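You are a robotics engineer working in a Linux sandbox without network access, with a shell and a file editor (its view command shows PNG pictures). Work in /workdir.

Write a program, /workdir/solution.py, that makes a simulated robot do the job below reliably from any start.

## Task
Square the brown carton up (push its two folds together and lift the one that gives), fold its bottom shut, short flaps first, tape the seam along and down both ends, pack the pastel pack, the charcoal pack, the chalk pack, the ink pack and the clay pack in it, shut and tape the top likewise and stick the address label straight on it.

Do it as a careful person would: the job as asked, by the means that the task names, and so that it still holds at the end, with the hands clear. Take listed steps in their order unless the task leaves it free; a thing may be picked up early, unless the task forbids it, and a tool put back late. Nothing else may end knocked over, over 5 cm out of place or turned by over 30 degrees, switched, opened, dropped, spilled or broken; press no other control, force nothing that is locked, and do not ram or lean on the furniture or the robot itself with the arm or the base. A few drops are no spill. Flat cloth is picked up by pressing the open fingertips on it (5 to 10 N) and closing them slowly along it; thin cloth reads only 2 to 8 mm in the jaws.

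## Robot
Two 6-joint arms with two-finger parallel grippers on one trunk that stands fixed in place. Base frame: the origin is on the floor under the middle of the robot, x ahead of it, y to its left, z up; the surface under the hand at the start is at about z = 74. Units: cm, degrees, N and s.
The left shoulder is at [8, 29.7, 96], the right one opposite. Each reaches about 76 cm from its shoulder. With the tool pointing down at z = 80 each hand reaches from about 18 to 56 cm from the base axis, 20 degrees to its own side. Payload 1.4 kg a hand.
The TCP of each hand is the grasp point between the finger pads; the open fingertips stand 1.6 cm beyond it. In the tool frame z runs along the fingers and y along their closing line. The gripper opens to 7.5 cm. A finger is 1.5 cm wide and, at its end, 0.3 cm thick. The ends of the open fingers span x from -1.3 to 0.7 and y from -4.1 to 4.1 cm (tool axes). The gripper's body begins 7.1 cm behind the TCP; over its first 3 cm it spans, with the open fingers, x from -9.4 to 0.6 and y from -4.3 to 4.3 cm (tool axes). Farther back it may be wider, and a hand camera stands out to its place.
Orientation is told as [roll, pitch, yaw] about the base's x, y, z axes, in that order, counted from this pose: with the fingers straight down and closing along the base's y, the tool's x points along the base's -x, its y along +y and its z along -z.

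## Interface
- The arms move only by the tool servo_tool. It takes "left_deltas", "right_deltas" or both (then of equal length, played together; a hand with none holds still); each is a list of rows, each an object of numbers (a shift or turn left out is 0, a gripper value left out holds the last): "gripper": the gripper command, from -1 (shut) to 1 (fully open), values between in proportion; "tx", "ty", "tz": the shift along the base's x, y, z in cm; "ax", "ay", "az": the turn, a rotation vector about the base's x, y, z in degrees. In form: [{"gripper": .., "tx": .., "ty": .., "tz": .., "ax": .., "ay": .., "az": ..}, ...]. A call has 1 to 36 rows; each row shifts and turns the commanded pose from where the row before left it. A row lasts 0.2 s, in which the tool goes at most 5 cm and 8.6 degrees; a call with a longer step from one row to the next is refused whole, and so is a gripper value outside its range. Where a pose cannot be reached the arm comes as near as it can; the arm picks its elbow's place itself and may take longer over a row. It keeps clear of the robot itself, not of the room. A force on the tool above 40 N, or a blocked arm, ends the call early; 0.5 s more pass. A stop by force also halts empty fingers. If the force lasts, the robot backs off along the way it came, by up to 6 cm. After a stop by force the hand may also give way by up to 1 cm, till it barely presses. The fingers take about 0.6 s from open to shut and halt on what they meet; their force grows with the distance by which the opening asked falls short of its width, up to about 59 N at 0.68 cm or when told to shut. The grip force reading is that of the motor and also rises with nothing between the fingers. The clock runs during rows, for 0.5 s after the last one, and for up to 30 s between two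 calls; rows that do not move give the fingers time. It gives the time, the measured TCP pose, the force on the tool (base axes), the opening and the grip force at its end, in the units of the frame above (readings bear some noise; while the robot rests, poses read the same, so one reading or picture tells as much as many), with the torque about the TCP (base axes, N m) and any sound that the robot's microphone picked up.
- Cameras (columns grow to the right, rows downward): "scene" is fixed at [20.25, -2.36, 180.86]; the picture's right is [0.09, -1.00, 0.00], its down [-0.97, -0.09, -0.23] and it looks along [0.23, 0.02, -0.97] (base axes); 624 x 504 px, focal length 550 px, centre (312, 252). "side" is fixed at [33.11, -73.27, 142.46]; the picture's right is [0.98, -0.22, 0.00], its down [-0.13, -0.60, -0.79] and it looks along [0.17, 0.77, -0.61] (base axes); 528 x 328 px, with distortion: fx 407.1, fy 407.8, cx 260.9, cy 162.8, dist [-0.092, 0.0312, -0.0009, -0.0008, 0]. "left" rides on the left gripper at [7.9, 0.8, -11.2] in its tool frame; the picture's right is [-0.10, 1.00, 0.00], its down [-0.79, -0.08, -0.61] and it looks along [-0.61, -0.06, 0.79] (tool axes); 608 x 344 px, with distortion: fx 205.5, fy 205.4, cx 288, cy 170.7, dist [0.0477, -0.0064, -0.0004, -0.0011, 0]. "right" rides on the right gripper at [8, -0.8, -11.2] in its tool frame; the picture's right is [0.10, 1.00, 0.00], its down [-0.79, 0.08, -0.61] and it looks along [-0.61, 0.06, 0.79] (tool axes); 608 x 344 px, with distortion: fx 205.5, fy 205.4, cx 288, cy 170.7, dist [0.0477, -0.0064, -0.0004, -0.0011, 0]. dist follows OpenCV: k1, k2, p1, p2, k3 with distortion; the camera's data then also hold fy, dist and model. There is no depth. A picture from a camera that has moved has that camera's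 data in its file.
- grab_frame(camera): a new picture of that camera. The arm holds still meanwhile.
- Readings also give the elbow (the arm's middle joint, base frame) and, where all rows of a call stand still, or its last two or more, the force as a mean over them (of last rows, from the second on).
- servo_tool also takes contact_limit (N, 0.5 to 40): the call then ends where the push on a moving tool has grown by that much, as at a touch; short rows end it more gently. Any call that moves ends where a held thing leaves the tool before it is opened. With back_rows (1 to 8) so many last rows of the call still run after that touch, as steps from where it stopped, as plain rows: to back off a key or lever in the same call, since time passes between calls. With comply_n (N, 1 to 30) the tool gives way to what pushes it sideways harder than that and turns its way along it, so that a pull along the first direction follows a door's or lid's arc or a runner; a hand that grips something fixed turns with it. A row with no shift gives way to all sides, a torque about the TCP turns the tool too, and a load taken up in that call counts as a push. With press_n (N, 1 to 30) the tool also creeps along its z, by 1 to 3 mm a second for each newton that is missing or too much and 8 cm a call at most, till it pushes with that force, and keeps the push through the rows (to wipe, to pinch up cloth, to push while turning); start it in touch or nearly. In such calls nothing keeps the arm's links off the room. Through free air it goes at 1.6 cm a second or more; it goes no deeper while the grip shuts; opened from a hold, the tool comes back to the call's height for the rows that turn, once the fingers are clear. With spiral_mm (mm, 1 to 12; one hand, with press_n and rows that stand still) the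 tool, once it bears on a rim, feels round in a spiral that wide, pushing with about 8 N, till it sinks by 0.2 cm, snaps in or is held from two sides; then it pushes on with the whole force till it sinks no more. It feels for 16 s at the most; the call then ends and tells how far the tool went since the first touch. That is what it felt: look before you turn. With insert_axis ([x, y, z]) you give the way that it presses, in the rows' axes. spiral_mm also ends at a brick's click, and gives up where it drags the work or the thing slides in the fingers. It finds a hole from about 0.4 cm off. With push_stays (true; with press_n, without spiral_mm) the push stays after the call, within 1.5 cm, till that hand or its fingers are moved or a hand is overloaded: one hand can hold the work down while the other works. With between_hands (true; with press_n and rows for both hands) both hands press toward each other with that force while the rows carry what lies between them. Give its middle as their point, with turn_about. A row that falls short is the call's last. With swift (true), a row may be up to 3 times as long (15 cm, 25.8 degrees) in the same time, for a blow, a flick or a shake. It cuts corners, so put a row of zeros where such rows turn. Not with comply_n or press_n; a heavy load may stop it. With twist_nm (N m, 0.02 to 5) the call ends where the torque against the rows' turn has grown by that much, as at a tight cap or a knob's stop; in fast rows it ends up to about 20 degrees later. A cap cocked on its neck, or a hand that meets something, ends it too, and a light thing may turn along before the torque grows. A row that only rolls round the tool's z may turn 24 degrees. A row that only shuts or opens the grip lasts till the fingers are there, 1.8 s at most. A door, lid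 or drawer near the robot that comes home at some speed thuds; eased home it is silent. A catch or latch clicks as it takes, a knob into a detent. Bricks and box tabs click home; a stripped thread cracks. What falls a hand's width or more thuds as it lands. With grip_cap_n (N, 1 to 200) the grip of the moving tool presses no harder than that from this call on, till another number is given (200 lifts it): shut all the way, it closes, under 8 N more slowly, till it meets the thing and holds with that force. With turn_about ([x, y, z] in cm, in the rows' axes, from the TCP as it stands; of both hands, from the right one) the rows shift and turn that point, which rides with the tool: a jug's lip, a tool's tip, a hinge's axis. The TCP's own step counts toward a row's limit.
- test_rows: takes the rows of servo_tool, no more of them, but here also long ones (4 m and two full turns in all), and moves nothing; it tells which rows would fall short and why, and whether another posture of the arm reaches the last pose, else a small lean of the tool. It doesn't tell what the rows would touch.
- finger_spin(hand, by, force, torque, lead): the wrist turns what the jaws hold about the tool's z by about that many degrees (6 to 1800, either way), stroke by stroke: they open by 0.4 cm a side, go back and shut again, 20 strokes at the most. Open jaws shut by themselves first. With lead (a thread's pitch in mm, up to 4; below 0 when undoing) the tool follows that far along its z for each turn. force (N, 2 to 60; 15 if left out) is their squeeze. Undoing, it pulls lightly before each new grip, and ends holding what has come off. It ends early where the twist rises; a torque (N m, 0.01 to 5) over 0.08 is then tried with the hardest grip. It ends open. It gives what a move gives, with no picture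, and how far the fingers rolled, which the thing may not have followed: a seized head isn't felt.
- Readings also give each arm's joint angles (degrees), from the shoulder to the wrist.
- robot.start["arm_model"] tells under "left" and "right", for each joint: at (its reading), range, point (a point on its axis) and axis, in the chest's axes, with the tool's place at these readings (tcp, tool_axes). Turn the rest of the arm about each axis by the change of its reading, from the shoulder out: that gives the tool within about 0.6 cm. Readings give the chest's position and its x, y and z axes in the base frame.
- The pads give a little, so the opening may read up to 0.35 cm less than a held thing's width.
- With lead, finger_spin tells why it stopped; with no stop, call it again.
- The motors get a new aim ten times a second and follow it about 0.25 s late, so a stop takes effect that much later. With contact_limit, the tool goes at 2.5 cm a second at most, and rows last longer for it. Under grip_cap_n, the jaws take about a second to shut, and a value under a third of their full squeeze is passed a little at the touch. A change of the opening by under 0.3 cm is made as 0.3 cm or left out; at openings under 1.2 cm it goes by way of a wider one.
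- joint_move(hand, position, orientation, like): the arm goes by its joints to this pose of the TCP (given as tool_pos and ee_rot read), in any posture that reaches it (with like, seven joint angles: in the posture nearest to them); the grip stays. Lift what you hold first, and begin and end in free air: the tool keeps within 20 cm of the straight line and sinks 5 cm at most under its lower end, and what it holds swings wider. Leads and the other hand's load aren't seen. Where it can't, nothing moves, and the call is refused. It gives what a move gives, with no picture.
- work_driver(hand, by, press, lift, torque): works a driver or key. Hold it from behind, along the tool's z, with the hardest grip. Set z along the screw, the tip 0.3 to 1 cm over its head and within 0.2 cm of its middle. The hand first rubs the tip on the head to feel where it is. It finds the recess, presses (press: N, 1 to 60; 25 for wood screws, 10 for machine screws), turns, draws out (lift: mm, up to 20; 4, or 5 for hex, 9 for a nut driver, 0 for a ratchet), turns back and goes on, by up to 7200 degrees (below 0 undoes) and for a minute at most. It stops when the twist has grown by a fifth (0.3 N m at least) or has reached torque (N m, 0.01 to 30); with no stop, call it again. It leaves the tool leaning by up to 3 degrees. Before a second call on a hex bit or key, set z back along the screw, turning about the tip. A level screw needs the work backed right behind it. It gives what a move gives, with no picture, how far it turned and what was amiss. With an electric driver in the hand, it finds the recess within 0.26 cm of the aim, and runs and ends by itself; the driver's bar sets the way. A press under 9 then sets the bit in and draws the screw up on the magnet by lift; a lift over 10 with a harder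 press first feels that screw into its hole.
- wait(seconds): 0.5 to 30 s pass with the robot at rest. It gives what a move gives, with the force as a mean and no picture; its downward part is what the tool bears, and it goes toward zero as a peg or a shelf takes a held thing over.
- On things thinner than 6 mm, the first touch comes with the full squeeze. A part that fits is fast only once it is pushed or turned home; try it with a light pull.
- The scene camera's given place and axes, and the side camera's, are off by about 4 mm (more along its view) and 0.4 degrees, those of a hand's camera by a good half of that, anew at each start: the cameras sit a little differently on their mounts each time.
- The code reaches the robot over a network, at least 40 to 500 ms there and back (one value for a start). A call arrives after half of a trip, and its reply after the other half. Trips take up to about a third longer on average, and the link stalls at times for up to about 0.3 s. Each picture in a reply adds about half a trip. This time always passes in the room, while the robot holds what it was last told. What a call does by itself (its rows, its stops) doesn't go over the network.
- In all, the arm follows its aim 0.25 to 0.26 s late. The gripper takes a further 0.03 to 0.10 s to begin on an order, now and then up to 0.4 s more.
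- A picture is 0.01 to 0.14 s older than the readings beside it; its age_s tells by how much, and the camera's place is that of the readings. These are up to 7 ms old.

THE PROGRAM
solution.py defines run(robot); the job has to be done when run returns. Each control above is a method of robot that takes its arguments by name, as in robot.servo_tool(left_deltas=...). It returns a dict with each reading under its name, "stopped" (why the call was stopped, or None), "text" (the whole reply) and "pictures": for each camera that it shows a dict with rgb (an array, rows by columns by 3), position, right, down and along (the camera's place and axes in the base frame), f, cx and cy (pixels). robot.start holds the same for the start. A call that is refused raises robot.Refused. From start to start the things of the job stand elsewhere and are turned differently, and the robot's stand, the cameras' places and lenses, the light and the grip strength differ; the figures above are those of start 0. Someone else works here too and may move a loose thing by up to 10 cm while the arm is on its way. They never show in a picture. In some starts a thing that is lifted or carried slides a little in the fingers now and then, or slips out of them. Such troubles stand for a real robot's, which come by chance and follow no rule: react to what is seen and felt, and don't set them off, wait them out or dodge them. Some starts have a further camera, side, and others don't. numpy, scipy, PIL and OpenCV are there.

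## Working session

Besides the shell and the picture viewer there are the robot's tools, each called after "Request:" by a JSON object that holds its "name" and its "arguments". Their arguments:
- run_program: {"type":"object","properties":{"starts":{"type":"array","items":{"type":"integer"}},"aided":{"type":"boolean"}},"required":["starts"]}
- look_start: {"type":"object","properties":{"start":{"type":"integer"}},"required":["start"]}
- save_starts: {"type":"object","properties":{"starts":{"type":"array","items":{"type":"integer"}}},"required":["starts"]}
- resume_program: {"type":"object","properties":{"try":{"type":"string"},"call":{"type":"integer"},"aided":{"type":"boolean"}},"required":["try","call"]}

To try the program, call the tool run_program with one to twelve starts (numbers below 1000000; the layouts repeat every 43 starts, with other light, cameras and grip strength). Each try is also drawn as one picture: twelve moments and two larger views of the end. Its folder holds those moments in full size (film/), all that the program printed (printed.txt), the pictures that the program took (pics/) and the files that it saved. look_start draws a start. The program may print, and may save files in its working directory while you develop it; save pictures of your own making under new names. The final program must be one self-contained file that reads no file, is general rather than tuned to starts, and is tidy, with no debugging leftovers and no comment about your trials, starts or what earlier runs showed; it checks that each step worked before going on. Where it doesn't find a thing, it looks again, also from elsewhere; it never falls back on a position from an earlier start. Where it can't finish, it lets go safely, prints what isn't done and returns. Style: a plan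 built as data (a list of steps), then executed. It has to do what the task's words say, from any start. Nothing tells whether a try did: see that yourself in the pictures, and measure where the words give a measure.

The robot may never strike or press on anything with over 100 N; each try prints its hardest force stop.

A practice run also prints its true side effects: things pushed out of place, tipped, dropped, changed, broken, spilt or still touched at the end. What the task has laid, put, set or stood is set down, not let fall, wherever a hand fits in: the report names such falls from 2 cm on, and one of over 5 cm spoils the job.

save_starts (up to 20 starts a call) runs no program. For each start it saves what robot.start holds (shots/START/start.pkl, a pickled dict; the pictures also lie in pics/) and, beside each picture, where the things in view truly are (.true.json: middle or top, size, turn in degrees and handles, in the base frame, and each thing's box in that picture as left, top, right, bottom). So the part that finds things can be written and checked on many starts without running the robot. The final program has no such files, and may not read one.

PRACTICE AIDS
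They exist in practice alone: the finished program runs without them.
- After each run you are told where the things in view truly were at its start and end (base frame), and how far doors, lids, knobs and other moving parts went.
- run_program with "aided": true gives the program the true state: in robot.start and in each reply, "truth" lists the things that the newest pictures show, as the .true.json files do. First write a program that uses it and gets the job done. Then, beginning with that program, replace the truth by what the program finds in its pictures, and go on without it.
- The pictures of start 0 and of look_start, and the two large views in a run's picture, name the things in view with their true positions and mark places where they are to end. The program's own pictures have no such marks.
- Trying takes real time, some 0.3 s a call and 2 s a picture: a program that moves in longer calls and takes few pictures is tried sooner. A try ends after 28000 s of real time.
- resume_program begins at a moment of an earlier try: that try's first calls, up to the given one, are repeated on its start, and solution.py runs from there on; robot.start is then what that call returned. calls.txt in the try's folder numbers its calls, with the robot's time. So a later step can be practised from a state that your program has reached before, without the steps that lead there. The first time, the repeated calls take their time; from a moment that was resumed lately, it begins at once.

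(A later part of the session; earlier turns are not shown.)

```bash
cd /workdir; cat parts/p7*
```

```text
# ---------------------------------------------------------------- the tape gun; a grasp is the hand's pose in the gun's axes

PLAIN = (vec(1.5, 0, -0.8), DOWN)
REVERSED = (vec(5, 0, -0.8), turn(Y, -25) @ np.diag([1.0, -1.0, -1.0]))
LEG_CONTRAST, SEAM_CONTRAST = 0.17, 0.07
GUN_BALLS = np.array([(*ROLL, 5.5), (23.3, -3, 1.3, 1.8), (23.3, -3, -1.3, 1.8), (19.5, 0, 0, 2.7)] + [(x, 0, 0, 1.5) for x in (-5, -2, 1, 4)])


def gun_grip(place, grasp, up=0):
    return compose((at_height(place, GUN_Z + up), turn(Z, place[2])), grasp)


def in_hand(grasp, points):
    return (points - grasp[0]) @ grasp[1]


def carrying(pose, grasp, weight=4.5, force=0 * Z):
    """The aim that makes up for the gun's weight and pushes its roller with a force."""
    loads = ((GUN_WEIGHT_AT, weight * Z), (ROLLER, force))
    q = sum(inverse("right", *pushing("right", pose, in_hand(grasp, spot), load))[0] for spot, load in loads) - inverse("right", *pose)[0]
    return forward("right", np.clip(q, JOINT_LOW + 1, JOINT_HIGH - 1))[:2]


def gun_room(job, place, grasp):
    return job.room("right", [gun_grip(place, grasp, up) for up in (0, 8)], 6, ("table", "gun"))


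def take_gun(job, grasp):
    for _ in range(3):
        known = job.places["gun"]
        job.travel("right", gun_grip(known, grasp, 6), width=6, hold=2)
        if not job.seek(job.view("right"), "gun"):
            job.seek(job.view(), "gun")
        if norm((job.places["gun"] - known)[:2]) < 2.5:
            break
    over, pose = (gun_grip(job.places["gun"], grasp, up) for up in (4, 0))
    if margin("right", over, pose) < 0:
        over, pose = (gun_grip((*job.places["gun"][:2], known[2]), grasp, up) for up in (4, 0))
    job.line("right", over, hold=1)
    job.settle("right", over[0], 0.3, 1)
    job.shift("right", -4 * Z, speed=1.5, hold=1)
    job.settle("right", pose[0], 0.25)
    job.grip("right", 0, grip_cap_n=200)
    dbg(job, "gun taken", job.width("right"), "truth")
    if not 1.7 < job.width("right") < 2.7:
        raise Failed("the fingers missed the gun's handle")
    job.forget("gun")
    job.places.setdefault("gun home", job.places["gun"])
    job.grasp = grasp
    job.hold("right", "gun", np.c_[in_hand(grasp, GUN_BALLS[:, :3]), GUN_BALLS[:, 3]])
    job.line("right", *[carrying(shifted(pose, up * Z), grasp) for up in (2.5, 7)], speed=1.5)
    dbg(job, "lifted", "gun")


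def put_gun(job, place):
    job.travel("right", carrying(gun_grip(place, job.grasp, 7), job.grasp))
    job.line("right", carrying(gun_grip(place, job.grasp, 2.5), job.grasp), speed=1.5)
    job.line("right", gun_grip(place, job.grasp, 0.2), speed=0.6, hold=1)
    job.grip("right", 6)
    job.hold("right", None)
    job.note("gun", place)
    job.line("right", gun_grip(place, job.grasp, 7))


def choose_gun_place(job):
    """A place beside the work where the gun lies turned so far that the hand can take it either way round."""
    def cost(place):
        centres = on(place, GUN_BALLS[:, :3], GUN_Z)
        gap = min((block_distance(job.solids[name], centres) - GUN_BALLS[:, 3]).min() for name in ("cloth", "feeder"))
        gap = min(gap, (norm(centres[:, :2] - job.work) - GUN_BALLS[:, 3]).min() - 16, centres[0, 0] - job.front - 4, place[0] - job.front,
                  *[(block_distance(solid, centres) - GUN_BALLS[:, 3]).min() - 2.5 for solid in in_the_way])
        return 0.1 * norm((place - job.places["gun"]) * (1, 1, 0.3)) + 3 * max(0, 3 - gap)

    def strain(place):
        rooms = [gun_room(job, place, grasp) for grasp in (PLAIN, REVERSED)]
        return sum(0.5 * max(0, 14 - joints) + 3 * max(0, 1.5 - gap) for joints, gap in rooms)

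    flat = choose_flat_place(job, "gun")
    in_the_way = (job.solids["carton"], standing(flat, (37.5, 25, 1.2)), standing(flat, (41, 14, 6)), block(lying_spot(job) - 6 * Y, (12.5, 12, 16)))
    return cheapest([vec(x, y, yaw) for x in range(20, 54, 2) for y in range(-52, -24, 2) for yaw in range(25, 95, 7)], cost, strain)


def fetch_gun(job, grasp):
    """Takes the gun. Where it lies wrongly for this grasp, it is first laid at its rest with the other one."""
    place, spare = job.find("gun"), PLAIN if grasp is REVERSED else REVERSED
    if gun_room(job, place, grasp)[0] < 0 < gun_room(job, place, spare)[0]:
        take_gun(job, spare)
        put_gun(job, job.places["gun rest"])
    take_gun(job, grasp)


def turn_gun(job):
    """Lays the gun so that the hand can take it the way that taping needs."""
    job.places["gun rest"] = choose_gun_place(job)
    fetch_gun(job, PLAIN)
    put_gun(job, job.places["gun rest"])


def return_gun(job):
    home = job.places["gun home"]
    fetch_gun(job, PLAIN)
    put_gun(job, home)
    job.park("right")
    error = job.find("gun") - home
    if norm(error[:2]) > 3 or abs(wrap(error[2])) > 15:
        raise Failed("the gun is not back at its place")


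def seam_pose(job, up, s=7.8):
    along = axes(job.places["carton"])[0]
    return placing(FACE, at_height(job.places["carton"], job.crease + LID + up) + s * along, frame(-sin(40) * along - cos(40) * Z, along))


def hold_seam(job):
    """Presses both long flaps flat with the open fingers of the left hand."""
    for _ in range(3):
        job.travel("left", seam_pose(job, 8), width=OPEN, hold=1)
        if not job.moved("carton"):
            break
    if astray(job.places["carton"][:3], vec(*job.work, TAPING_YAW)) > 2.2:
        raise Failed("the carton has been moved")
    job.line("left", seam_pose(job, 4.5), hold=1)
    job.settle("left", seam_pose(job, 4.5)[0])
    correction, force = 0 * Z, 10 if job.flaps["near"] == 90 else 17
    for up, share, width in ((3, 0.3, OPEN), (2, 0.55, OPEN), (1, 0.77, OPEN), (0.3, 1, OPEN), (0, 1, 6.2), (0, 1, 5)):
        job.line("left", pushing("left", shifted(seam_pose(job, up), correction), FACE, -share * force * Z), width=width, speed=1)
        error = job.pose("left")[0] - seam_pose(job, up)[0]
        correction -= 0.6 * error * (1, 1, 0)
        dbg(job, "seam", error @ np.array([*axes(job.places["carton"]), Z]).T, "truth")
        if norm(error[:2]) > 3 or up + error[2] < -1.5:
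            raise Failed("the fingers slid off the long flaps")
    gap = on(job.places["carton"], [(s, b, LID) for s in (-3.4, 0) for b in (-4.5, 4.5)], job.crease)
    inside, count = job.view().share([gap], "mat", "green", "blue", "red")
    dbg(job, "lid", 100 * inside, count)
    if error[2] > 1.5 or count > 200 and inside > 0.15:
        raise Failed("a long flap stayed open", back=2)


def find_held_gun(view, gun, along, across):
    """How far across the roller is seen from where a pose of the gun puts it."""
    def placed(values, points):
        return gun[0] + gun[1] @ ROLL + values[0] * along + values[1] * across + (points - ROLL) @ (turn(along, values[2]) @ gun[1]).T

    face = 2.5 * np.sign((view.origin - gun[0]) @ gun[1][:, 2])
    hub, roll, roller = disc(ROLL, 3.6, face, face), disc(ROLL, 5.3, -2.4, 2.4), disc(ROLLER, 1.2, face, face)
    layers = [(lambda values: [placed(values, hub)], view.weights(-1, red=1)),
              (lambda values: [placed(values, roll)], view.weights(red=0.5, orange=1, yellow=1, mat=-1)),
              (lambda values: [placed(values, roller)], view.weights(-1, dark=1, grey=0.5, orange=0))]
    best = view.fit(layers, [(s, b, 0) for s in (-2, 0, 2) for b in (-2, 0, 2)], (1, 1, 3), lambda values: 2 * values[2] ** 2)
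    share, count = view.share([placed(best, roll)], "red", "orange", "yellow")
    dbg(view, best, share, count)
    return (placed(best, ROLLER) - placed(0 * best, ROLLER)) @ across if share > 0.4 and count > 250 else None


class Roller:
    """Guides the gun's roller in the plane of the seam: s along it from the carton's middle, up from the lid.

    The gun's weight makes it hang towards the robot: by the lag, which the joints read, and by an offset, which they do not.
    """

    def __init__(self, job):
        self.job, self.lag, self.offset = job, 0, -0.7
        self.origin = at_height(job.places["carton"], job.crease + LID)
        self.along, self.across = axes(job.places["carton"])

    def sight(self, trust):
        """Looks how far to the side the gun hangs in the hand, and tells whether it was seen."""
        seen = find_held_gun(self.job.view(), compose(self.job.pose("right"), undo(REVERSED)), self.along, self.across)
        dbg(self.job, "sight", seen, self.offset)
        if seen is not None:
            self.offset += trust * (np.clip(seen, -3.5, 2) - self.offset)
        return seen is not None

    def aim(self, s, up, tilt, ahead=0, lift=0):
        """The hand's aim; the gun is held a little steeper where the wrist would meet the robot's body."""
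        point = self.origin + s * self.along + up * Z + (0.6 * self.lag - self.offset) * self.across
        for steep in range(0, 9):
            gun = placing(ROLLER, point, frame(-self.across, -cos(tilt + steep) * self.along - sin(tilt + steep) * Z))
            aim = carrying(compose(gun, REVERSED), REVERSED, 2.5, ahead * self.along + lift * Z)
            if body_gap("right", told("right", *aim, self.job.errors["right"]), hand_balls(2)) > 1.4:
                break
        return aim

    def go(self, *steps, speed=0.8):
        """Goes through steps of (s, up, the gun's tilt, force ahead, force up), and tells where the roller is."""
        self.job.line("right", *[self.aim(*step) for step in steps], speed=speed, spin=4)
        at = self.job.spot("right", in_hand(REVERSED, ROLLER)) - self.origin
        dbg(self.job, "roller", vec(*steps[-1]), vec(at @ self.along, at[2], at @ self.across), self.lag, None, "roller")
        if abs(at @ self.along - steps[-1][0]) < 2:
            self.lag = np.clip(0.6 * self.lag - self.offset - at @ self.across, -4, 4)
        return at @ self.along, at[2]


def tape_up_first_end(job, roller):
    """Rolls up the far end wall and over its edge. Where no tape is heard to run, it starts again a little to one side."""
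    job.travel("right", roller.aim(-17, 6, 45), hold=2)
    place = job.places["carton"]
    if job.moved("carton", 2.2):
        raise Failed("the carton has been moved")
    job.note("carton", place)
    if not roller.sight(0.8) and not roller.sight(0.8):
        raise Failed("the gun is not seen in the hand")
    roller.go((-16.5, 5, 60), (-15.5, 3.5, 76), speed=2)
    dbg(job, "head-on", job.picture("left") is None)
    roller.go((-16, -2.5, 76), speed=2)
    roller.offset += 0.7 * (job.crease == UPRIGHT)
    low = -8.7 - roller.go((-15.7, -2.5, 76))[1]
    for roller.offset, last in zip(roller.offset + vec(0, -1.3, 1.3, 0), (False, False, False, True)):
        roller.go((-15.7, -2.5, 76), (-15.5, low, 76))
        wall, up = roller.go((-12.6, low, 76, 3), (-12.6, low, 76, 7))
        job.sounds, roller.lag = "", roller.lag - 0.8
        for height in np.arange(up + 2, 8, 1.2):
            s, up = roller.go((wall, height, np.interp(up, (-4, 0), (76, 71)), 6 if up < -1.5 else 4.5, 3))
            if s > wall + 1 or not last and up > -1.8 and "rip" not in job.sounds:
                break
        if s > wall + 1:
            break
    job.sounds, roller.origin = "", roller.origin + np.clip(up - 2.2, 0, 4) * Z
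    roller.go((wall + 2, 1.7, 69), (wall + 2, 1.2, 69, 0, -5))
    for s in np.linspace(wall + 2, -4.6, 4)[1:]:
        if roller.go((s, 1.2, 69, 0.5, -5))[0] < s - 3:
            raise Failed("the roller did not get over the first edge")
    if "snap" in job.sounds or "rip" not in job.sounds:
        raise Failed("the tape does not run")


def anchor_pose(job, up, aside=4.2):
    return placing(TIP, on(job.places["carton"], (-3, -aside, 0.4 + up), job.crease + LID), leaning(268, 62, 0))


def tape_down_second_end(job, roller):
    job.line("left", seam_pose(job, 0.5, 9.3), seam_pose(job, 3, 11), seam_pose(job, 4, 15), speed=1.5)
    job.shift("left", vec(3, 14, 0))
    for s in (-1, 2.5, 6):
        roller.go((s, 1.2, 60 - 2 * s, 0.5, -5))
        roller.sight(0.4)
    job.travel("left", anchor_pose(job, 3), width=3, hold=1)
    job.settle("left", anchor_pose(job, 3)[0], 0.3, 1)
    job.line("left", anchor_pose(job, 0), pushing("left", anchor_pose(job, 0), TIP, -18 * Z), speed=0.9)
    edge, level = roller.go((7, 1.2, 38, 0, -5))
    for goal in np.arange(7.8, 17, 0.8):
        s, up = roller.go((goal, 1.2, 38, 0, -5))
        if up < level - 1:
            break
        if up > level - 0.4:
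            edge = s
    for up in (-0.7, 0, 0.7):
        if roller.go((edge + 1.6, level + up, 38))[1] > level - 2.8:
            break
    for up, force in ((-2.1, 4), (-2.1, 9), (-3.5, 10), (-5.2, 10), (-6.8, 10)):
        if roller.go((edge + 0.9, level + up, 38, -force))[1] > level - 0.8:
            raise Failed("the roller slipped back over the edge")
    roller.go((edge + 0.9, -5.5, 55, -7))
    roller.go((edge + 2.5, -5, 57))
    dbg(job, "cut", "truth")
    job.line("left", anchor_pose(job, 0), anchor_pose(job, 3, 7.5), speed=2)
    dbg(job, "anchor off", "truth")
    job.travel("left", ASIDE)
    dbg(job, "aside", "truth")
    roller.go((edge + 3, 7, 55), (edge - 2, 11, 52), speed=2)
    dbg(job, "gun off", "truth")


def tape(job):
    steer(job, TAPING_YAW + 2)
    fetch_gun(job, REVERSED)
    job.find("carton")
    hold_seam(job)
    flaps, job.flaps = job.flaps, dict.fromkeys(FLAPS, 90)
    job.note("carton", job.places["carton"])
    job.moved("carton")
    roller = Roller(job)
    try:
        tape_up_first_end(job, roller)
    except Failed:
        job.flaps = flaps
        raise
    tape_down_second_end(job, roller)
    put_gun(job, job.places["gun rest"])
    job.find("carton")


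def contrast(view, centre, along, across):
    """How much more orange, and how much glossier, a spot is than the card on both sides of it; nothing is known of a hidden spot."""
    tones = []
    for aside in (0, -5, 5):
        seen = view.outline([centre + aside * across + np.array([(0.6 * a * along + b * across) for a in (-1, 1) for b in (-1, 1)])]) > 0
        seen &= view.colours != HIDDEN
        tones.append(np.log(np.median(view.rgb[seen], 0) + 4) if seen.sum() > 5 else np.full(3, np.nan))
    red, _, blue = tones[0] - (tones[1] + tones[2]) / 2
    return red - blue, red


def tape_leg(job, hand):
    """The contrasts down a hand's end of the carton, seen with that hand's camera."""
    place = job.places["carton"]
    along, across = axes(place)
    job.travel(hand, Clamp(job, job.crease + 2, 56, 0, 0).pose(hand, place, 4), width=0, hold=1)
    view, edge = job.view(hand), at_height(place, job.crease + LID) + SIDE[hand] * HALF_LONG * along
    dbg(job, hand, vec(*[100 * max(contrast(view, edge - down * Z, Z, across)) for down in range(1, 10)]).round())
    return vec(*[contrast(view, edge - down * Z, Z, across) for down in (1.5, 2.6, 3.7)])


def check_tape(job, yaw):
    """Turns the carton to the hands, and looks down both its ends and along the seam."""
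    steer(job, yaw)
    bare = {f"{hand} end": tape_leg(job, hand).max(1) < LEG_CONTRAST for hand in SIDE}
    view, (along, across), top = job.view(), axes(job.places["carton"]), at_height(job.places["carton"], job.crease + LID)
    bare["seam"] = np.max([contrast(view, top + s * along, along, across) for s in range(-9, 10, 2)], 1) < SEAM_CONTRAST
    dbg(job, "tape", 100 * np.max([contrast(view, top + s * along, along, across) for s in range(-9, 10, 2)], 1))
    if bare["seam"].sum() > 6:
        job.flaps.update(near=53, far=53)
    for name, spots in bare.items():
        if spots.any():
            raise Failed(f"the tape does not cover the {name}", back=1)
```

```bash
cd /workdir; cat parts/p9*; cat dev/build.py; cat dev/whole.py; cat dev/dv.py
```

```text
# ---------------------------------------------------------------- the label

LABEL_YAW, LABEL_ASIDE = 80, 2.8


def label_pose(edge, yaw, depth, pitch, skew):
    """The pose that holds a label so deep from the middle of its near edge, with the hand skewed in the label's plane."""
    ahead = turn(Z, yaw) @ X
    rotation = frame(cos(pitch) * ahead - sin(pitch) * Z, -Z) @ turn(Z, 90) @ turn(Y, skew)
    return placing(0.8 * Z, edge + (depth - 0.8) * ahead, rotation)


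def feeder_pose(place, depth, skew):
    return label_pose(on(place, (-LABEL[0] / 2, 0, 0), LABEL_Z), place[2], depth, 28, skew)


def choose_skew(job):
    """The hand's skew that leaves the arm the most room, at the feeder and over the carton."""
    def mark(skew):
        joints, gap = job.room("right", [feeder_pose(job.places["label"], depth, skew) for depth in (-2, 1.7)], 4.5, ("feeder",))
        over_lid = label_pose(on(job.places["carton"], (-LABEL[0] / 2, 0, 2), UPRIGHT), LABEL_YAW, 1.7, 30, skew)
        return min(joints, margin("right", over_lid), 12) + 3 * min(gap, 2) - 0.1 * abs(skew)

    return max(range(-35, 36, 5), key=mark)


def take_label(job):
    """Draws the label off its feeder by the end that stands over."""
    steer(job, LABEL_YAW, 1.8)
    job.find("label")
    for _ in range(3):
        place, job.skew = job.places["label"], choose_skew(job)
        before, at = (feeder_pose(place, depth, job.skew) for depth in (-2, 1.7))
        job.travel("right", before, width=4.5, hold=1)
        if not job.moved("label"):
            break
    job.settle("right", before[0])
    job.shift("right", at[0] - before[0], speed=1, hold=1)
    job.settle("right", at[0])
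    job.grip("right", 0, grip_cap_n=200)
    job.hold("right", "label", np.array([(x, 0, z, 1.5) for x in (-2.5, 2.5) for z in (3, 7, 10)]))
    job.line("right", shifted(at, 9 * (Z - axes(place)[0])), speed=1, hold=1)
    dbg(job, "label taken", job.skew, job.width("right"), "label")


def over_label(place, s, up, b=0):
    return placing(TIP, on(place, (s, b, up), UPRIGHT + LID), leaning(-60, 40))


def dab(job, place, s, b=0):
    """Presses a spot of the label with the left hand's fingertips."""
    pose = over_label(place, s, 0, b)
    job.line("left", over_label(place, s, 1.8, b), speed=1.5)
    job.line("left", pose, pushing("left", pose, TIP, -8 * Z), speed=1, hold=3)


def lay_label(job):
    """Lays the label along the lid, pins its free end and draws the right hand's fingers from under the other."""
    def held(s, up):
        return label_pose(on(place, (s, 0, up + 0.3), UPRIGHT + LID), place[2], 1.7, 30, job.skew)

    job.find("carton")
    for _ in range(3):
        carton = job.places["carton"]
        place = vec(*on(carton, (0, LABEL_ASIDE, 0))[:2], carton[2])
        job.travel("right", held(-3.5, 10), hold=1)
        if not job.moved("carton"):
            break
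    job.settle("right", held(-3.5, 10)[0])
    job.line("right", held(-3.5, 6.5), held(-5.2, 3.5), held(-5.7, 1.2), speed=1, hold=1)
    job.settle("right", held(-5.7, 1.2)[0], 0.3, 1)
    job.hold("right", None)
    view = job.view()
    seen = find_label(view, UPRIGHT + LID + 0.6, place)
    dbg(job, "label down", seen, place, "label")
    if seen is None and find_label(view, LABEL_Z, job.places["label"]) is not None:
        raise Failed("the label stayed on its feeder", back=1)
    if seen is not None and 4 < abs(wrap(seen[2] - place[2], 180)) < 25:
        place[2] -= wrap(seen[2] - place[2], 180)
        job.line("right", held(-5.7, 1.2), speed=1, spin=2, hold=1)
    job.travel("left", over_label(place, 4, 4), width=0, hold=1)
    dab(job, place, 4)
    job.line("right", held(-5.7, 1.8), width=1.6, hold=3)
    job.line("right", held(-8.5, 2.2), speed=0.6)
    job.line("right", held(-12.5, 3), held(-16, 6), speed=1.5)
    job.line("left", over_label(place, 4, 0), over_label(place, 4, 6))


def find_laid_label(job):
    job.park(*SIDE)
    carton = job.find("carton")
    for view in job.views("carton"):
        place = find_label(view, UPRIGHT + LID, carton)
        dbg(job, "label seen", place, carton, "label")
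        if place is not None:
            return vec(place[0], place[1], carton[2] + wrap(place[2] - carton[2], 180))
    raise Failed("the label is not to be seen on the lid")


def press_label(job):
    """Presses the label down all over, from its pinned end on, and looks whether it lies straight."""
    place = find_laid_label(job)
    job.travel("left", over_label(place, 2.5, 4), width=0, hold=1)
    for s, b in ((2.2, 0), (0, 0), (-2.2, 0), (-4.5, 0), (-4.5, 2.4), (0, 2.4), (4.5, 2.4), (4.5, -2.4), (0, -2.4), (-4.5, -2.4)):
        dab(job, place, s, b)
        job.line("left", over_label(place, s, 1.8, b))
    job.shift("left", 6 * Z)
    if abs(find_laid_label(job)[2] - job.places["carton"][2]) > 8:
        raise Failed("the label is askew")


# ---------------------------------------------------------------- the plan

PLAN = [
    ("look round", survey),
    *[(f"learn where the {hand} hand is", calibrate, hand) for hand in SIDE],
    ("clear the work place", clear_work_place),
    ("lay the gun ready", turn_gun),
    ("make room at the carton's left fold", clear_left_fold),
    ("square the carton up", square),
    ("stand it bottom up", stand_up),
    *[(f"fold the bottom's {name} short flap", fold_short, name) for name in ("right", "left")],
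    *[(f"fold the bottom's {name} long flap", fold_long, name) for name in ("far", "near")],
    ("tape the bottom", tape),
    ("check the bottom's tape", check_tape, 90),
    ("turn it over", turn_over),
    *[(f"pack the {name} pack", pack, name) for name in PACKS],
    *[(f"fold the top's {name} short flap", fold_short, name) for name in ("right", "left")],
    *[(f"fold the top's {name} long flap", fold_long, name) for name in ("far", "near")],
    ("tape the top", tape),
    ("check the top's tape", check_tape, LABEL_YAW),
    ("take the label", take_label),
    ("lay the label on", lay_label),
    ("press the label down", press_label),
    ("put the gun back", return_gun),
]


def withdraw(job, hand):
    """Draws a hand back along its fingers, and lifts it till it is clear of the carton."""
    lifts = [shifted(backed(job.aim[hand], 4), up * Z) for up in (5, 9, 13, 17)]
    centres, radii = arm_balls(hand, inverse(hand, *stacked(lifts))[0], np.vstack([hand_balls(job.width(hand)), job.load[hand]]))
    clear = (block_distance(job.solids.get("carton", job.solids["table"]), centres) - radii).min(-1) > 1
    job.line(hand, backed(job.aim[hand], 3), *lifts[:1 + np.r_[clear, True].argmax()], speed=2, may_stop=True)


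def let_go(job):
    """Eases every push, puts down what the hands carry, and draws them back."""
    job.follow({hand: [job.pose(hand)] for hand in SIDE}, speed=1.5, may_stop=True)
    job.anchors.clear()
    job.adrift.update(SIDE)
    for hand in SIDE:
        if job.width(hand) < 1 and job.held[hand] != "label":
            job.hold(hand, None)
        if job.width(hand) > 0.1 and not job.held[hand]:
            job.grip(hand, min(job.width(hand) + 2, OPEN))
        if norm(job.aim[hand][0] - PARKED[hand][0]) > 3:
            withdraw(job, hand)
    if job.held["right"] == "gun":
        put_gun(job, job.places["gun rest"])
    if job.held["left"]:
        put_pack_back(job)
    job.park(*SIDE)


def attempt(job, words, step, *arguments):
    """Runs a step. Where it goes wrong, it tells the trouble."""
    try:
        step(job, *arguments)
    except Exception as trouble:
        dbg(job, "trouble")
        print(f"Could not {words}: {trouble}")
        return trouble
    return None


def execute(job, number=0):
    """Goes through the plan, with three tries for each step. Tells what is not done."""
    tries, undone = [0] * len(PLAN), []
    while number < len(PLAN):
        dbg(job, "step", number)
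        job.failures = tries[number]
        trouble = attempt(job, *PLAN[number])
        if trouble is None:
            dbg(job, "done", number)
            number += 1
            continue
        for _ in range(2):
            if attempt(job, "let go", let_go) is None:
                break
        tries[number] += 1
        if tries[number] < 3:
            number -= getattr(trouble, "back", 0)
        else:
            last = number + 1 if PLAN[number][1] in (check_tape, return_gun) else len(PLAN) - ("gun home" in job.places)
            undone += [words for words, *_ in PLAN[number:last]]
            number = last
    return undone


def run(robot):
    undone = execute(Job(robot))
    print("Not done: " + "; ".join(undone) if undone else "The carton is packed, taped and labelled.")
import glob,re,sys,ast
src=''.join(open(f).read() for f in sorted(glob.glob('/workdir/parts/p*.py')))
src=''.join(l for l in src.splitlines(True) if not l.lstrip().startswith('dbg('))
assert 'dbg' not in src; ast.parse(src)
out=sys.argv[1] if len(sys.argv)>1 else '/workdir/solution.py'
open(out,'w').write(src); print(out,len(src.splitlines()),'lines')
import sys; sys.path.insert(0,'/workdir/dev')
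from dv import *
def run(robot):
    with logged():
        g=DRig(robot); go(g,0,patience=4)
"""dev layer: loads the parts into one namespace, adds logging, truth and checkpoints"""
import glob, pickle, os, sys, time
for _f in sorted(glob.glob('/workdir/parts/p*.py')): exec(compile(open(_f).read(),_f,'exec'),globals())
np.set_printoptions(precision=2,suppress=True,linewidth=220)
V=vec
class DRig(Job):
    def __init__(s,robot,n=0):
        Job.__init__(s,robot); s.n=n; s.truth={}; s.k=0; s.heed(robot.start); s.log=[]; s.tag=''
    def __getstate__(s): return {k:v for k,v in s.__dict__.items() if k!='robot'}
    def heed(s,r):
        for t in r.get('truth') or []: s.truth[t['name']]=t
        if r.get('pictures'):
            s.last={t['name']:t for t in r.get('truth') or []}; s.aided=bool(s.truth)
            if 'scene' in r['pictures'] and s.last:
                c,yaw,_,_=true_carton(s,s.last)
                if c is not None and yaw==yaw: s.true_box=V(*c[:2],yaw)
    def call(s,control,**kw):
        s.n+=1; r=Rig.call(s,control,**kw); s.heed(r)
        for l in r.get('text','').split('\n'):
            if any(w in l.lower() for w in ('sound','heard','micro')): print('   SOUND [%d]'%s.n,l[:200])
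        if control=='servo_tool' and 'out of reach' in r['text']: print('   !! [%d]'%s.n,[l[:200] for l in r['text'].split('\n') if 'out of reach' in l])
        elif r.get('stopped') and 'contact_limit' not in kw:
            print('   !! [%d]'%s.n,r['stopped'][:110])
            for h in SIDE: s.show(h)
        return r
    def route(s,h,goal,width):
        w=Rig.route(s,h,goal,width); q=np.array([np.interp(np.linspace(0,3,31),range(4),j) for j in w.T]).T; c=s.clearance(h,q,width)
        if c[3:-3].min()<2: print('   route',h,'[%d] clearance'%s.n,c[::3].round(1))
        return w
    def show(s,h,tag=''):
        p,R=s.pose(h); q,m=inverse(h,*s.aim[h])
        print(f"[{s.n}] {tag} {h[0]} t{s.reading['clock']} p{p.round(1)} e{(p-s.aim[h][0]).round(1)} r{turn_between(s.aim[h][1],R).round(0)} m{m:.0f} F{s.force(h)} w{s.width(h)}")
    def pic(s,cam,name=''):
        r=s.call('grab_frame',camera=cam); P=r['pictures'][cam]; s.k+=1; name=f'p{s.k:03d}_{name}_{cam}'
        cv2.imwrite(name+'.png',P['rgb'][:,:,::-1])
        pickle.dump(dict(P=P,r={k:v for k,v in s.reading.items() if k not in('pictures','arm_model')},truth=r.get('truth'),aim=dict(s.aim),errors=s.errors,places=dict(s.places),n=s.n),open(name+'.pkl','wb'))
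        return P
    def picture(s,camera): return s.pic(camera,s.tag)
    def save(s,name,extra=None):
        pickle.dump((s,extra),open(f'ck_{name}.pkl','wb')); print('CHECKPOINT',name,'call',s.n,'t',s.reading['clock'])
    def box(s,tag='',cam='scene'):
        r=s.call('grab_frame',camera=cam); T={t['name']:t for t in r['truth']}
        W={k:V(*T[n]['centre']) for k,n in (('f','brown carton'),('b','brown carton back wall'),('l','brown carton left wall'),('r','brown carton right wall')) if n in T}
        ax=[T[n]['axis'] for n in T if n.endswith('wall')]
        fl=' '.join('%s%s%d'%(k[13],k.split()[3][0],round(t['now'])) for k,t in sorted(T.items()) if k.endswith('flap') and abs(t['now'])>1.5)
        c=(W['f']+W['b'])/2 if 'f' in W and 'b' in W else (W['l']+W['r'])/2 if 'l' in W and 'r' in W else None
        yaw=T['brown carton']['yaw']%180 if 'brown carton' in T else None
        if tag is not None: print(tag,'c',None if c is None else c.round(1),'yaw',yaw,'axis',ax[:1],'shear',s.truth['brown carton left wall']['now'],fl,'F',s.force('left').round(),s.force('right').round())
        return c,yaw
    def world(s):
        for k,t in s.truth.items():
            if k.endswith('pack') or k in('red tape gun','label feeder'):
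                s.solids[k.split()[-2] if 'gun' not in k else 'gun']=block(t['centre'],V(*t['size'])/2,turn(Z,t['yaw']))
def old(robot,path):
    sys.path.insert(0,'/workdir/dev'); o=pickle.load(open('/workdir/runs/'+path,'rb'))
    s=DRig.__new__(DRig); s.robot=type('R',(),{'start':o.r}); Rig.__init__(s,s.robot); s.robot=robot; s.aim=dict(o.cmd); s.n=o.n; s.truth=o.truth; s.k=0; return s
def resume(robot,path):
    s,extra=pickle.load(open('/workdir/runs/'+path,'rb')); s.robot=robot; s.k=0; s.__dict__.setdefault('sounds',''); s.__dict__.setdefault('adrift',set()); s.__dict__.setdefault('loosened',False); s.__dict__.setdefault('off_across',0); s.solids.pop('mount',0); s.solids.pop('mast',0); s.solids.update(BODY); return s,extra
import contextlib, traceback
@contextlib.contextmanager
def logged():
    with open('log.txt','w',buffering=1) as f, contextlib.redirect_stdout(f):
        try: yield
        except Exception: traceback.print_exc(file=f)
def true_place(g,k):
    t=g.truth.get({'label':'address label','gun':'red tape gun','flat':'brown carton'}.get(k,k+' pack'))
    if t is None: return None
    if k=='gun': return V(*t['handles'][0][:2],t['yaw'])
    if k=='flat': return V(*(V(*t['centre'])+7.5*V(cos(t['yaw']),sin(t['yaw']),0))[:2],t['yaw']+180)
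    return V(*t['centre'][:2],t['yaw']+90)
def err(g,k,p=None):
    t=true_place(g,k); p=g.places.get(k) if p is None else p
    return None if t is None or p is None else V(*(p-t)[:2],wrap(p[2]-t[2],180)).round(1)
def true_carton(g,T):
    W={k:V(*T[n]['centre']) for k,n in (('f','brown carton'),('b','brown carton back wall'),('l','brown carton left wall'),('r','brown carton right wall')) if n in T}
    c=(W['f']+W['b'])/2 if 'f' in W and 'b' in W else (W['l']+W['r'])/2 if 'l' in W and 'r' in W else None
    sh=g.truth.get('brown carton left wall',{}).get('now',90); yaw=T['brown carton']['yaw']%180 if 'brown carton' in T else np.nan
    fl=' '.join('%s%s%d'%(k[13],k.split()[3][0],round(t['now'])) for k,t in sorted(T.items()) if k.endswith('flap') and abs(t['now'])>2.5)
    return c,yaw,sh,fl
class Stop(BaseException): pass
def go(g,first=0,until=99,patience=99):
    g.until,g.patience,g.troubles=until,patience,0
    try: print("UNDONE",execute(g,first))
    except Stop: pass
def fmt(a): return '%.1f'%a if isinstance(a,(float,np.floating)) else str(a.round(1)) if isinstance(a,np.ndarray) else str([fmt(x) for x in a]).replace("'",'') if isinstance(a,(list,tuple)) else str(a)
def dbg(g,*a):
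    if not isinstance(g,DRig): return
    if a[0]=='step': g.tag='s%02d'%a[1]; print('=====',a[1],PLAN[a[1]][0]); return
    if a[0]=='done':
        g.save('%02d'%a[1])
        if a[1]>=getattr(g,'until',99): raise Stop()
        return
    if a[0]=='trouble':
        t=traceback.extract_tb(sys.exc_info()[2]); print('TROUBLE [%d]'%g.n,type(sys.exc_info()[1]).__name__,' > '.join('%s:%d'%(f.name,f.lineno) for f in t[1:])); g.troubles=getattr(g,'troubles',0)+1
        if g.troubles>getattr(g,'patience',99): print(sys.exc_info()[1]); raise Stop()
        return
    key=a[-1] if isinstance(a[-1],str) and a[-1] in('truth','roller','pack','label','gun','slide') and len(a)>1 else None; s=' '.join(fmt(x) for x in (a[:-1] if key else a)); x=''
    try:
        if a[0] in('seek','seek near') and a[2] is not None:
            if a[1] in('carton','tube'):
                c,yaw,sh,fl=true_carton(g,g.last)
                if c is not None: x='err %s shear %d %s'%(fmt(V(*(a[2][:2]-c[:2]),wrap(a[2][2]-yaw,180))),sh,fl)
            elif a[1] in('label','gun','flat',*PACKS): x='err %s'%err(g,a[1],a[2])
        if key and g.aided:
            g.call('grab_frame',camera='right' if key in('roller','gun') else 'scene'); T=g.last
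            if key=='truth': c,yaw,sh,fl=true_carton(g,T); x='| c %s yaw %.0f shear %.0f %s'%(fmt(c),yaw,sh,fl)
            if key=='roller' and 'red tape gun' in T:
                p=g.true_box; t,B=axes(p); G=T['red tape gun']; H=V(*G['handles'][0])-V(*p[:2],g.crease+LID); d=V(*G['centre'])-V(*G['handles'][0])
                z=complex(d@t,d[2]); z=z/abs(z)*np.sqrt(max(9.51**2-(d@B)**2,1))*np.exp(1j*np.radians(18.9))*23.76/9.51
                x='| true '+fmt(V(H@t+z.real,H[2]+z.imag,H@B+2.5*d@B,np.degrees(np.angle(-z))-8.47))
            if key=='gun':
                G=T['red tape gun']; P=compose(g.pose('right'),undo(g.grasp)); H=(V(*G['handles'][0])-P[0])@P[1]; C=(V(*G['centre'])-P[0])@P[1]; x='| handle %s centre-handle %s'%(fmt(H),fmt(C-H))
            if key=='slide':
                g.call('grab_frame',camera='left'); t=g.truth[a[1]+' pack']; x='| %s yaw %d tilt %d'%(fmt(V(*t['centre'])),t['yaw']+90,t['tilt'])
            if key in('pack','label'):
                if key=='pack': g.call('grab_frame',camera='left')
                t=g.truth[a[1]+' pack' if key=='pack' else 'address label']; p=g.true_box; A,B=axes(p); d=V(*t['centre'])-V(*p[:2],0)
                x='| s %.1f b %.1f z %s yaw %d tilt %d'%(d@A,d@B,t['foot_top_z'],wrap(t['yaw']+90-p[2],180),t['tilt'])
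        if key=='roller': x+=' F '+fmt(g.force('right'))
    except Exception as e: x='?'+repr(e)
    print('[%d t%d]'%(g.n,g.reading['clock']),s,x)
del run
def run_plan(g,first=0,last=99):
    """dev executor: no retries, a checkpoint after each step"""
    for i,(words,step,*args) in list(enumerate(PLAN))[first:last+1]:
        g.tag='s%02d'%i; print('=====',i,words); step(g,*args); g.save('%02d'%i)
def auto(robot,run,ck):
    return resume(robot,'%s_%s/ck_%02d.pkl'%(run,os.path.basename(os.getcwd()).split('_')[1],ck))[0]
```

```bash
cd /workdir; cat parts/p8*
```

```text
# ---------------------------------------------------------------- the packs

PAD, HOVER = vec(-0.3, 0, 0.9), 1.2
# Two stacks in the middle, clear of the short flaps' swing: how far across a pack goes in and ends, the height of what
# is beneath it, and its turn. It goes a little farther than there is room, so that the light carton's wall comes to lie against the hand.
BERTHS = {"pastel": (1.5, 4.7, 74.8, 0), "charcoal": (-1.8, -4.5, 74.8, 0), "chalk": (-2.3, -3.9, 77, 90),
          "ink": (3.4, 4.5, 77.2, 0), "clay": (-2.6, -4, 79.8, 90)}


def pack_pose(top, yaw, pitch=0, roll=0):
    return placing(PAD, top - Z, turn(Z, yaw) @ turn(X, roll) @ turn(Y, -pitch) @ DOWN)


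def pack_opening(name):
    return min(PACKS[name][1][1] + 2.6, OPEN)


def grasp_pose(name, place, grasp):
    """The pose that takes a pack; a grasp is (yaw from the pack's, pitch, roll)."""
    return pack_pose(at_height(place, TABLE + PACKS[name][1][2]), place[2] + grasp[0], *grasp[1:])


def grasp_room(job, name, place, grasp):
    """How much more room a grasp leaves the left arm than it needs."""
    poses, width = [backed(grasp_pose(name, place, grasp), by) for by in (0, 5)], pack_opening(name)
    joints, gap = job.room("left", poses, width, (name, "table"))
    centres, radii = arm_balls("left", inverse("left", *stacked(poses))[0], hand_balls(width))
    beside = min((block_distance(job.solids[tall], centres) - radii).min() for tall in ("carton", "board"))
    return min(joints / 4 - 1, gap - 0.4, beside - 2.3, body_gap("left", told("left", *stacked(poses), job.errors["left"]), hand_balls(width)).min() - 2.3)


def pack_grasp(job, name, place):
    """The most upright grasp with which the left hand can take a pack, if there is one. After a failure it asks for more room."""
    grasps = [(flip, pitch, roll) for pitch in (0, 5, -5, 10, -10, 15, -15) for roll in (0, 5, -5, 10, -10) for flip in (0, 180)]
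    grasps.sort(key=lambda grasp: abs(grasp[1]) + 2 * abs(grasp[2]))
    return next((grasp for grasp in grasps if grasp_room(job, name, place, grasp) > 0.3 * job.failures), None)


def lane(job, name, way):
    """Points that cover what a pack sweeps on a way."""
    return np.vstack([footprint(job.places[name] + share * way, PACKS[name][1]) for share in np.linspace(0.2, 1, 7)])


def drag_ways(job, name, near, avoid):
    """Shifts that bring a pack clear of the work place and of circles to avoid, and into easy reach if it has to come near; the best first."""
    place, ways, circles = job.places[name], [], np.array([(*job.work, 16), *avoid])
    for x in np.arange(job.front + 7, 70, 2):
        for y in range(12, 44, 2):
            way, reach = vec(x - place[0], y - place[1], 0), norm(vec(x, y) - arm_base("left")[:2])
            end = footprint(place + way, PACKS[name][1])
            if 24 < reach < (51 if near else 64) and norm(way) > 2 and (norm(end[:, None, :2] - circles[:, :2]) > circles[:, 2]).all():
                on_way, at_end = job.gap(lane(job, name, way), name), job.gap(end, name)
                if at_end > 0.5:
                    ways.append((norm(way) + 0.7 * max(0, reach - 47) + 8 * max(0, 3 - at_end) + 12 * max(0, 1 - on_way), *way))
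    return [vec(*way[1:]) for way in sorted(ways)[:80]]


def plan_drag(job, name, near, avoid):
    """The pose with the shut fingertips on a pack's top, and the way to draw it, if there is one.

    Best are steep fingers, which do not slide, on the rear of the top, where they do not tip it.
    """
    place, size = job.places[name], PACKS[name][1]
    outward, ways = heading(at_height(place, 0) - arm_base("left")), drag_ways(job, name, near, avoid)
    for leans, rear, gap in (((10, 20, 30, 39), 1, 1.5), ((30, 36, 41, 0, -15), 0.4, 1), ((20, 30, 36, 41, 0, -15), 0, 0.3), ((60, 66), 1, 0.3)):
        rotations = np.array([leaning(outward + aside, lean, roll) for lean in leans for aside in (0, 25, -25, 60) for roll in (0, 60, -60, 105, -105)])
        for way in ways:
            rim = ((size[:2] / 2 - 0.9) / (abs(unit(way) @ turn(Z, place[2])[:, :2]) + 1e-6)).min()
            heel = at_height(place, TABLE + size[2]) - rear * rim * unit(way)
            points = heel + np.array([2.5 * Z, *np.linspace(0 * Z, way, 6)])[:, None] - rotations @ TIP
            q, margins = inverse("left", points, np.broadcast_to(rotations, (*points.shape, 3)))
            free = (margins.min(0) > 1.5) & (job.clearance("left", q, 0, (name, "table", *PACKS) if gap < 1 else (name, "table"), other=False).min(0) > gap)
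            if free.any() and (not near or pack_grasp(job, name, place + way)):
                return placing(TIP, heel, rotations[free.argmax()]), way
    return None, None


def drag(job, name, near=False, avoid=(), first=True):
    """Draws a pack out of the way, or near; or else the pack that hinders this. Tells whether the hand could get at one."""
    place, (start, way) = job.places[name], plan_drag(job, name, near, avoid)
    swept, room = (lane(job, name, 0 * Z), 5) if start is None else (lane(job, name, way), 0)
    gap, other = min([(block_distance(job.solids[other], swept).min(), other) for other in PACKS.keys() & job.solids.keys() - {name}], default=(9, None))
    if first and gap < room and drag(job, other, avoid=[*avoid, *[(x, y, room + 2.5) for x, y, _ in swept]], first=False):
        return True
    if start is None:
        return False
    job.travel("left", shifted(start, 2.5 * Z), width=0, hold=1)
    if job.seek_near(name) > 1.5:
        return True
    start = shifted(start, (job.places[name] - place) * (1, 1, 0))
    job.line("left", shifted(job.aim["left"], start[0] + 1.5 * Z - job.pose("left")[0]), speed=1, hold=1)
    job.settle("left", start[0] + 1.5 * Z, 0.25, 1)
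    lag = (job.aim["left"][0] - job.pose("left")[0]) * (1, 1, 0)
    job.line("left", shifted(start, lag), pushing("left", shifted(start, lag), TIP, -5 * Z), speed=0.6, hold=1)
    dbg(job, "drag", name, place, way, np.degrees(np.arccos(-start[1][2, 2])), turn_between(DOWN, start[1]))
    level = job.spot("left", TIP)[2]
    for share in np.linspace(0, 1, int(norm(way) / 4) + 2)[1:]:
        job.line("left", pushing("left", shifted(start, share * way), TIP, 2.5 * unit(way) - 5 * Z), speed=1.2)
        if abs(job.spot("left", TIP)[2] - level) > 0.8:
            break
    job.line("left", job.pose("left"), shifted(job.pose("left"), 4 * Z), speed=1.5, hold=1)
    dbg(job, "dragged", name, job.spot("left", TIP), "slide")
    job.note(name, place + way)
    job.seek_near(name)
    return True


def clear_work_place(job):
    """Draws aside the packs that lie where the carton is to stand, or behind that."""
    for name in PACKS:
        for tried in range(4):
            if job.places[name][1] < job.work[1] + 9.5 or norm(footprint(job.places[name], PACKS[name][1])[:, :2] - job.work).min() < 12.5:
                drag(job, name, first=tried < 2)


def clear_left_fold(job):
    """Draws aside the packs that would keep the left hand from its fold."""
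    place = choose_flat_place(job)
    for name in PACKS:
        if fold_room(job, place)[0] > fold_room(job, place, name)[0] + 1.5:
            drag(job, name, avoid=[(*on(place, (22, 0, 0))[:2], 7)], first=False)


def reach_for(job, name):
    """Brings the open left hand over a pack, drawing that near first if need be. Tells the pose that takes it."""
    for tried in range(9):
        known = job.places[name]
        grasp = pack_grasp(job, name, known)
        if grasp is not None:
            job.travel("left", backed(grasp_pose(name, known, grasp), 4.5), width=pack_opening(name), hold=2)
            moved, place = job.seek_near(name), job.places[name]
            if moved < 1.5 and abs(wrap(place[2] - known[2])) < 15 and grasp_room(job, name, place, grasp) > -0.5:
                dbg(job, "grasp", grasp)
                return grasp_pose(name, place, grasp)
        elif not drag(job, name, near=True, first=tried < 3):
            break
    raise Failed(f"the {name} pack cannot be reached")


def seize(job, name):
    """Takes a pack from the table. Tells how far its middle lies from the pads, along it."""
    size, pose = PACKS[name][1], reach_for(job, name)
    over = backed(pose, 2.8)
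    job.line("left", shifted(over, job.aim["left"][0] - job.pose("left")[0]), speed=1.5, hold=1)
    job.settle("left", over[0], 0.2)
    job.shift("left", pose[0] - over[0], speed=0.6, hold=1)
    job.settle("left", pose[0], 0.35, 1)
    job.grip("left", 0, grip_cap_n=12)
    if abs(job.width("left") - size[1]) > 0.5:
        raise Failed(f"the fingers missed the {name} pack")
    place = find_pack(job.view("left"), name, around(job.places[name], 8))
    point, rotation = job.pose("left")
    offset = 0 if place is None else (at_height(place, point[2]) - point - rotation @ PAD) @ unit(rotation[:, 0] * (1, 1, 0))
    dbg(job, "seized", name, job.width("left"), offset, "pack")
    job.forget(name)
    job.hold("left", name, np.array([(x * size[0], 0, size[2] / 2, 2.8) for x in (-0.25, 0.25)]))
    job.pack_taken_at = pose
    job.line("left", backed(job.aim["left"], 5), speed=2)
    return np.clip(offset, -1, 1)


def put_pack_back(job):
    name, pose = job.held["left"], job.pack_taken_at
    job.travel("left", backed(pose, 6), hold=1)
    job.line("left", backed(pose, 2), backed(pose, -0.1), speed=0.7, hold=1)
    job.grip("left", pack_opening(name))
    job.hold("left", None)
    job.note(name, job.places[name])
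    job.line("left", backed(pose, 6))


def reachable(pose):
    """The pose, tipped away from the left shoulder as far as the arm needs to reach it."""
    axis = np.cross(pose[0] - arm_base("left"), Z)
    tipped = [placing(PAD, pose[0] + pose[1] @ PAD, turn(axis, angle) @ pose[1]) for angle in range(0, 40, 2)]
    return next((option for option in tipped if margin("left", option) > 3), tipped[-1])


def berth_pose(job, name, s, b, z):
    """The pose that holds a pack's top so far along and across the carton, at a height; the hand leans away from the wall."""
    place, (_, aside, _, twist) = job.places["carton"], BERTHS[name]
    top = on(place, (s, -b - job.off_across, z))
    return reachable(pack_pose(top, place[2] + twist - 180, 0, 0 if twist else 10 * np.sign(aside)))


def sight_carton(job, name):
    """Learns how far across from its known place the left hand's camera, between the long flaps, sees the carton."""
    place, size, (point, rotation), view = job.places["carton"], PACKS[name][1], job.pose("left"), job.view("left")
    view.blank(block(point + rotation[:, 2] * size[2] / 2, size / 2 + 0.4, rotation))
    seen = find_brown(view, lambda values: carton_shape(values, UPRIGHT, job.flaps), place, 0.3)
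    dbg(job, "carton from the hand", None if seen is None else (at_height(seen - place, 0) @ np.array(axes(place)).T, seen[2:] - place[2:]))
    if seen is not None and abs(seen[2] - place[2]) < 10:
        job.off_across = np.clip(at_height(seen - place, 0) @ axes(place)[1], -2.5, 2.5)


def lower_pack(job, name, way, leeway):
    """Lowers a pack through points (along, across, height), and lets go of it if it gets down to within the leeway."""
    start, *way = [berth_pose(job, name, *point) for point in way]
    job.line("left", start, speed=2, hold=1)
    job.settle("left", start[0], 0.3, 1)
    lag = (job.aim["left"][0] - job.pose("left")[0]) * (1, 1, 0)
    dbg(job, "entry", name, lag, "pack")
    job.line("left", *[shifted(pose, lag) for pose in way], speed=1.2, spin=5, hold=1)
    dbg(job, "lowered", name, job.pose("left")[0] - way[-1][0], job.force("left"), "pack")
    job.settle("left", way[-1][0], 0.3, 1)
    job.shift("left", -1.5 * Z, speed=0.7, hold=1)
    dbg(job, "stowed", name, job.pose("left")[0][2] - way[-1][0][2] + HOVER, job.force("left"), "pack")
    if job.pose("left")[0][2] < way[-1][0][2] - HOVER + leeway:
        job.grip("left", PACKS[name][1][1] + 0.9)
        job.hold("left", None)
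    out = backed((job.pose("left")[0], way[-1][1]), 3.2)
    job.line("left", out, *[pose for pose in way[-3::-1] if pose[0][2] > out[0][2]], shifted(start, Z / 2), speed=2)


def stow(job, name, offset):
    """Puts the pack in the hand into the carton, the hand's body before its camera. Where it is held up, it tries a little to the side."""
    size, (entry, aside, floor, twist) = PACKS[name][1], BERTHS[name]
    low, s = floor + size[2] + HOVER, np.clip(0.25 - offset, -0.8, 0.6)
    if twist:
        way = np.array([(0, entry + offset / 2, 86.5), (0, aside, 85.2), (0, aside, low)])
    else:
        way = np.array([(1.5, entry, 86.5), (1.5, entry, 84.2), (-0.8, entry, 83.6), (s, aside, max(82, low)), (s, aside, low)])
    over = partial(berth_pose, job, name, *way[0, :2])
    for _ in range(3):
        job.travel("left", over(94.5 + size[2]), hold=2)
        if not job.moved("carton"):
            break
    if not twist:
        sight_carton(job, name)
    job.line("left", over(94.5 + size[2]), over(91), speed=2)
    for nudge, leeway in ((0, 1.7), (0.9, 1.4), (-0.9, 1.2), (1.8, 1.2)):
        if job.held["left"]:
            lower_pack(job, name, way + nudge * np.sign(aside) * Y, leeway)
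    job.line("left", over(97), speed=2)
    if job.held["left"]:
        raise Failed("the hand did not get down into the carton")


def inside(job, name):
    """Whether a pack is seen in the carton: by the scene camera, or else by its colour from above. Shaded card can pass for orange."""
    carton, view, colour = job.find("carton"), job.view(), PACKS[name][0]
    place = find_pack(view, name, around(carton, 11), BERTHS[name][2])
    dbg(job, "berth", name, None if place is None else (at_height(place, 0) - at_height(carton, 0)) @ np.array(axes(carton)).T, "pack")
    if colour == "orange" and job.seek(view, name):
        return False
    if place is not None:
        return True
    job.travel("left", berth_pose(job, "pastel", 0, 1.5, 98), hold=2)
    share, count = job.view("left").share([corners(standing(carton, (20, 13, 6), TABLE + 1))], colour)
    dbg(job, "from above", share * count)
    job.travel("left", ASIDE)
    return share * count > 450


def pack(job, name):
    if name not in job.solids and inside(job, name):
        return
    steer(job, 90, 2.2)
    job.find(name)
    stow(job, name, seize(job, name))
    job.travel("left", ASIDE)
    if not inside(job, name) and job.seek(job.view(), name):
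        raise Failed(f"the {name} pack is not in the carton")
```

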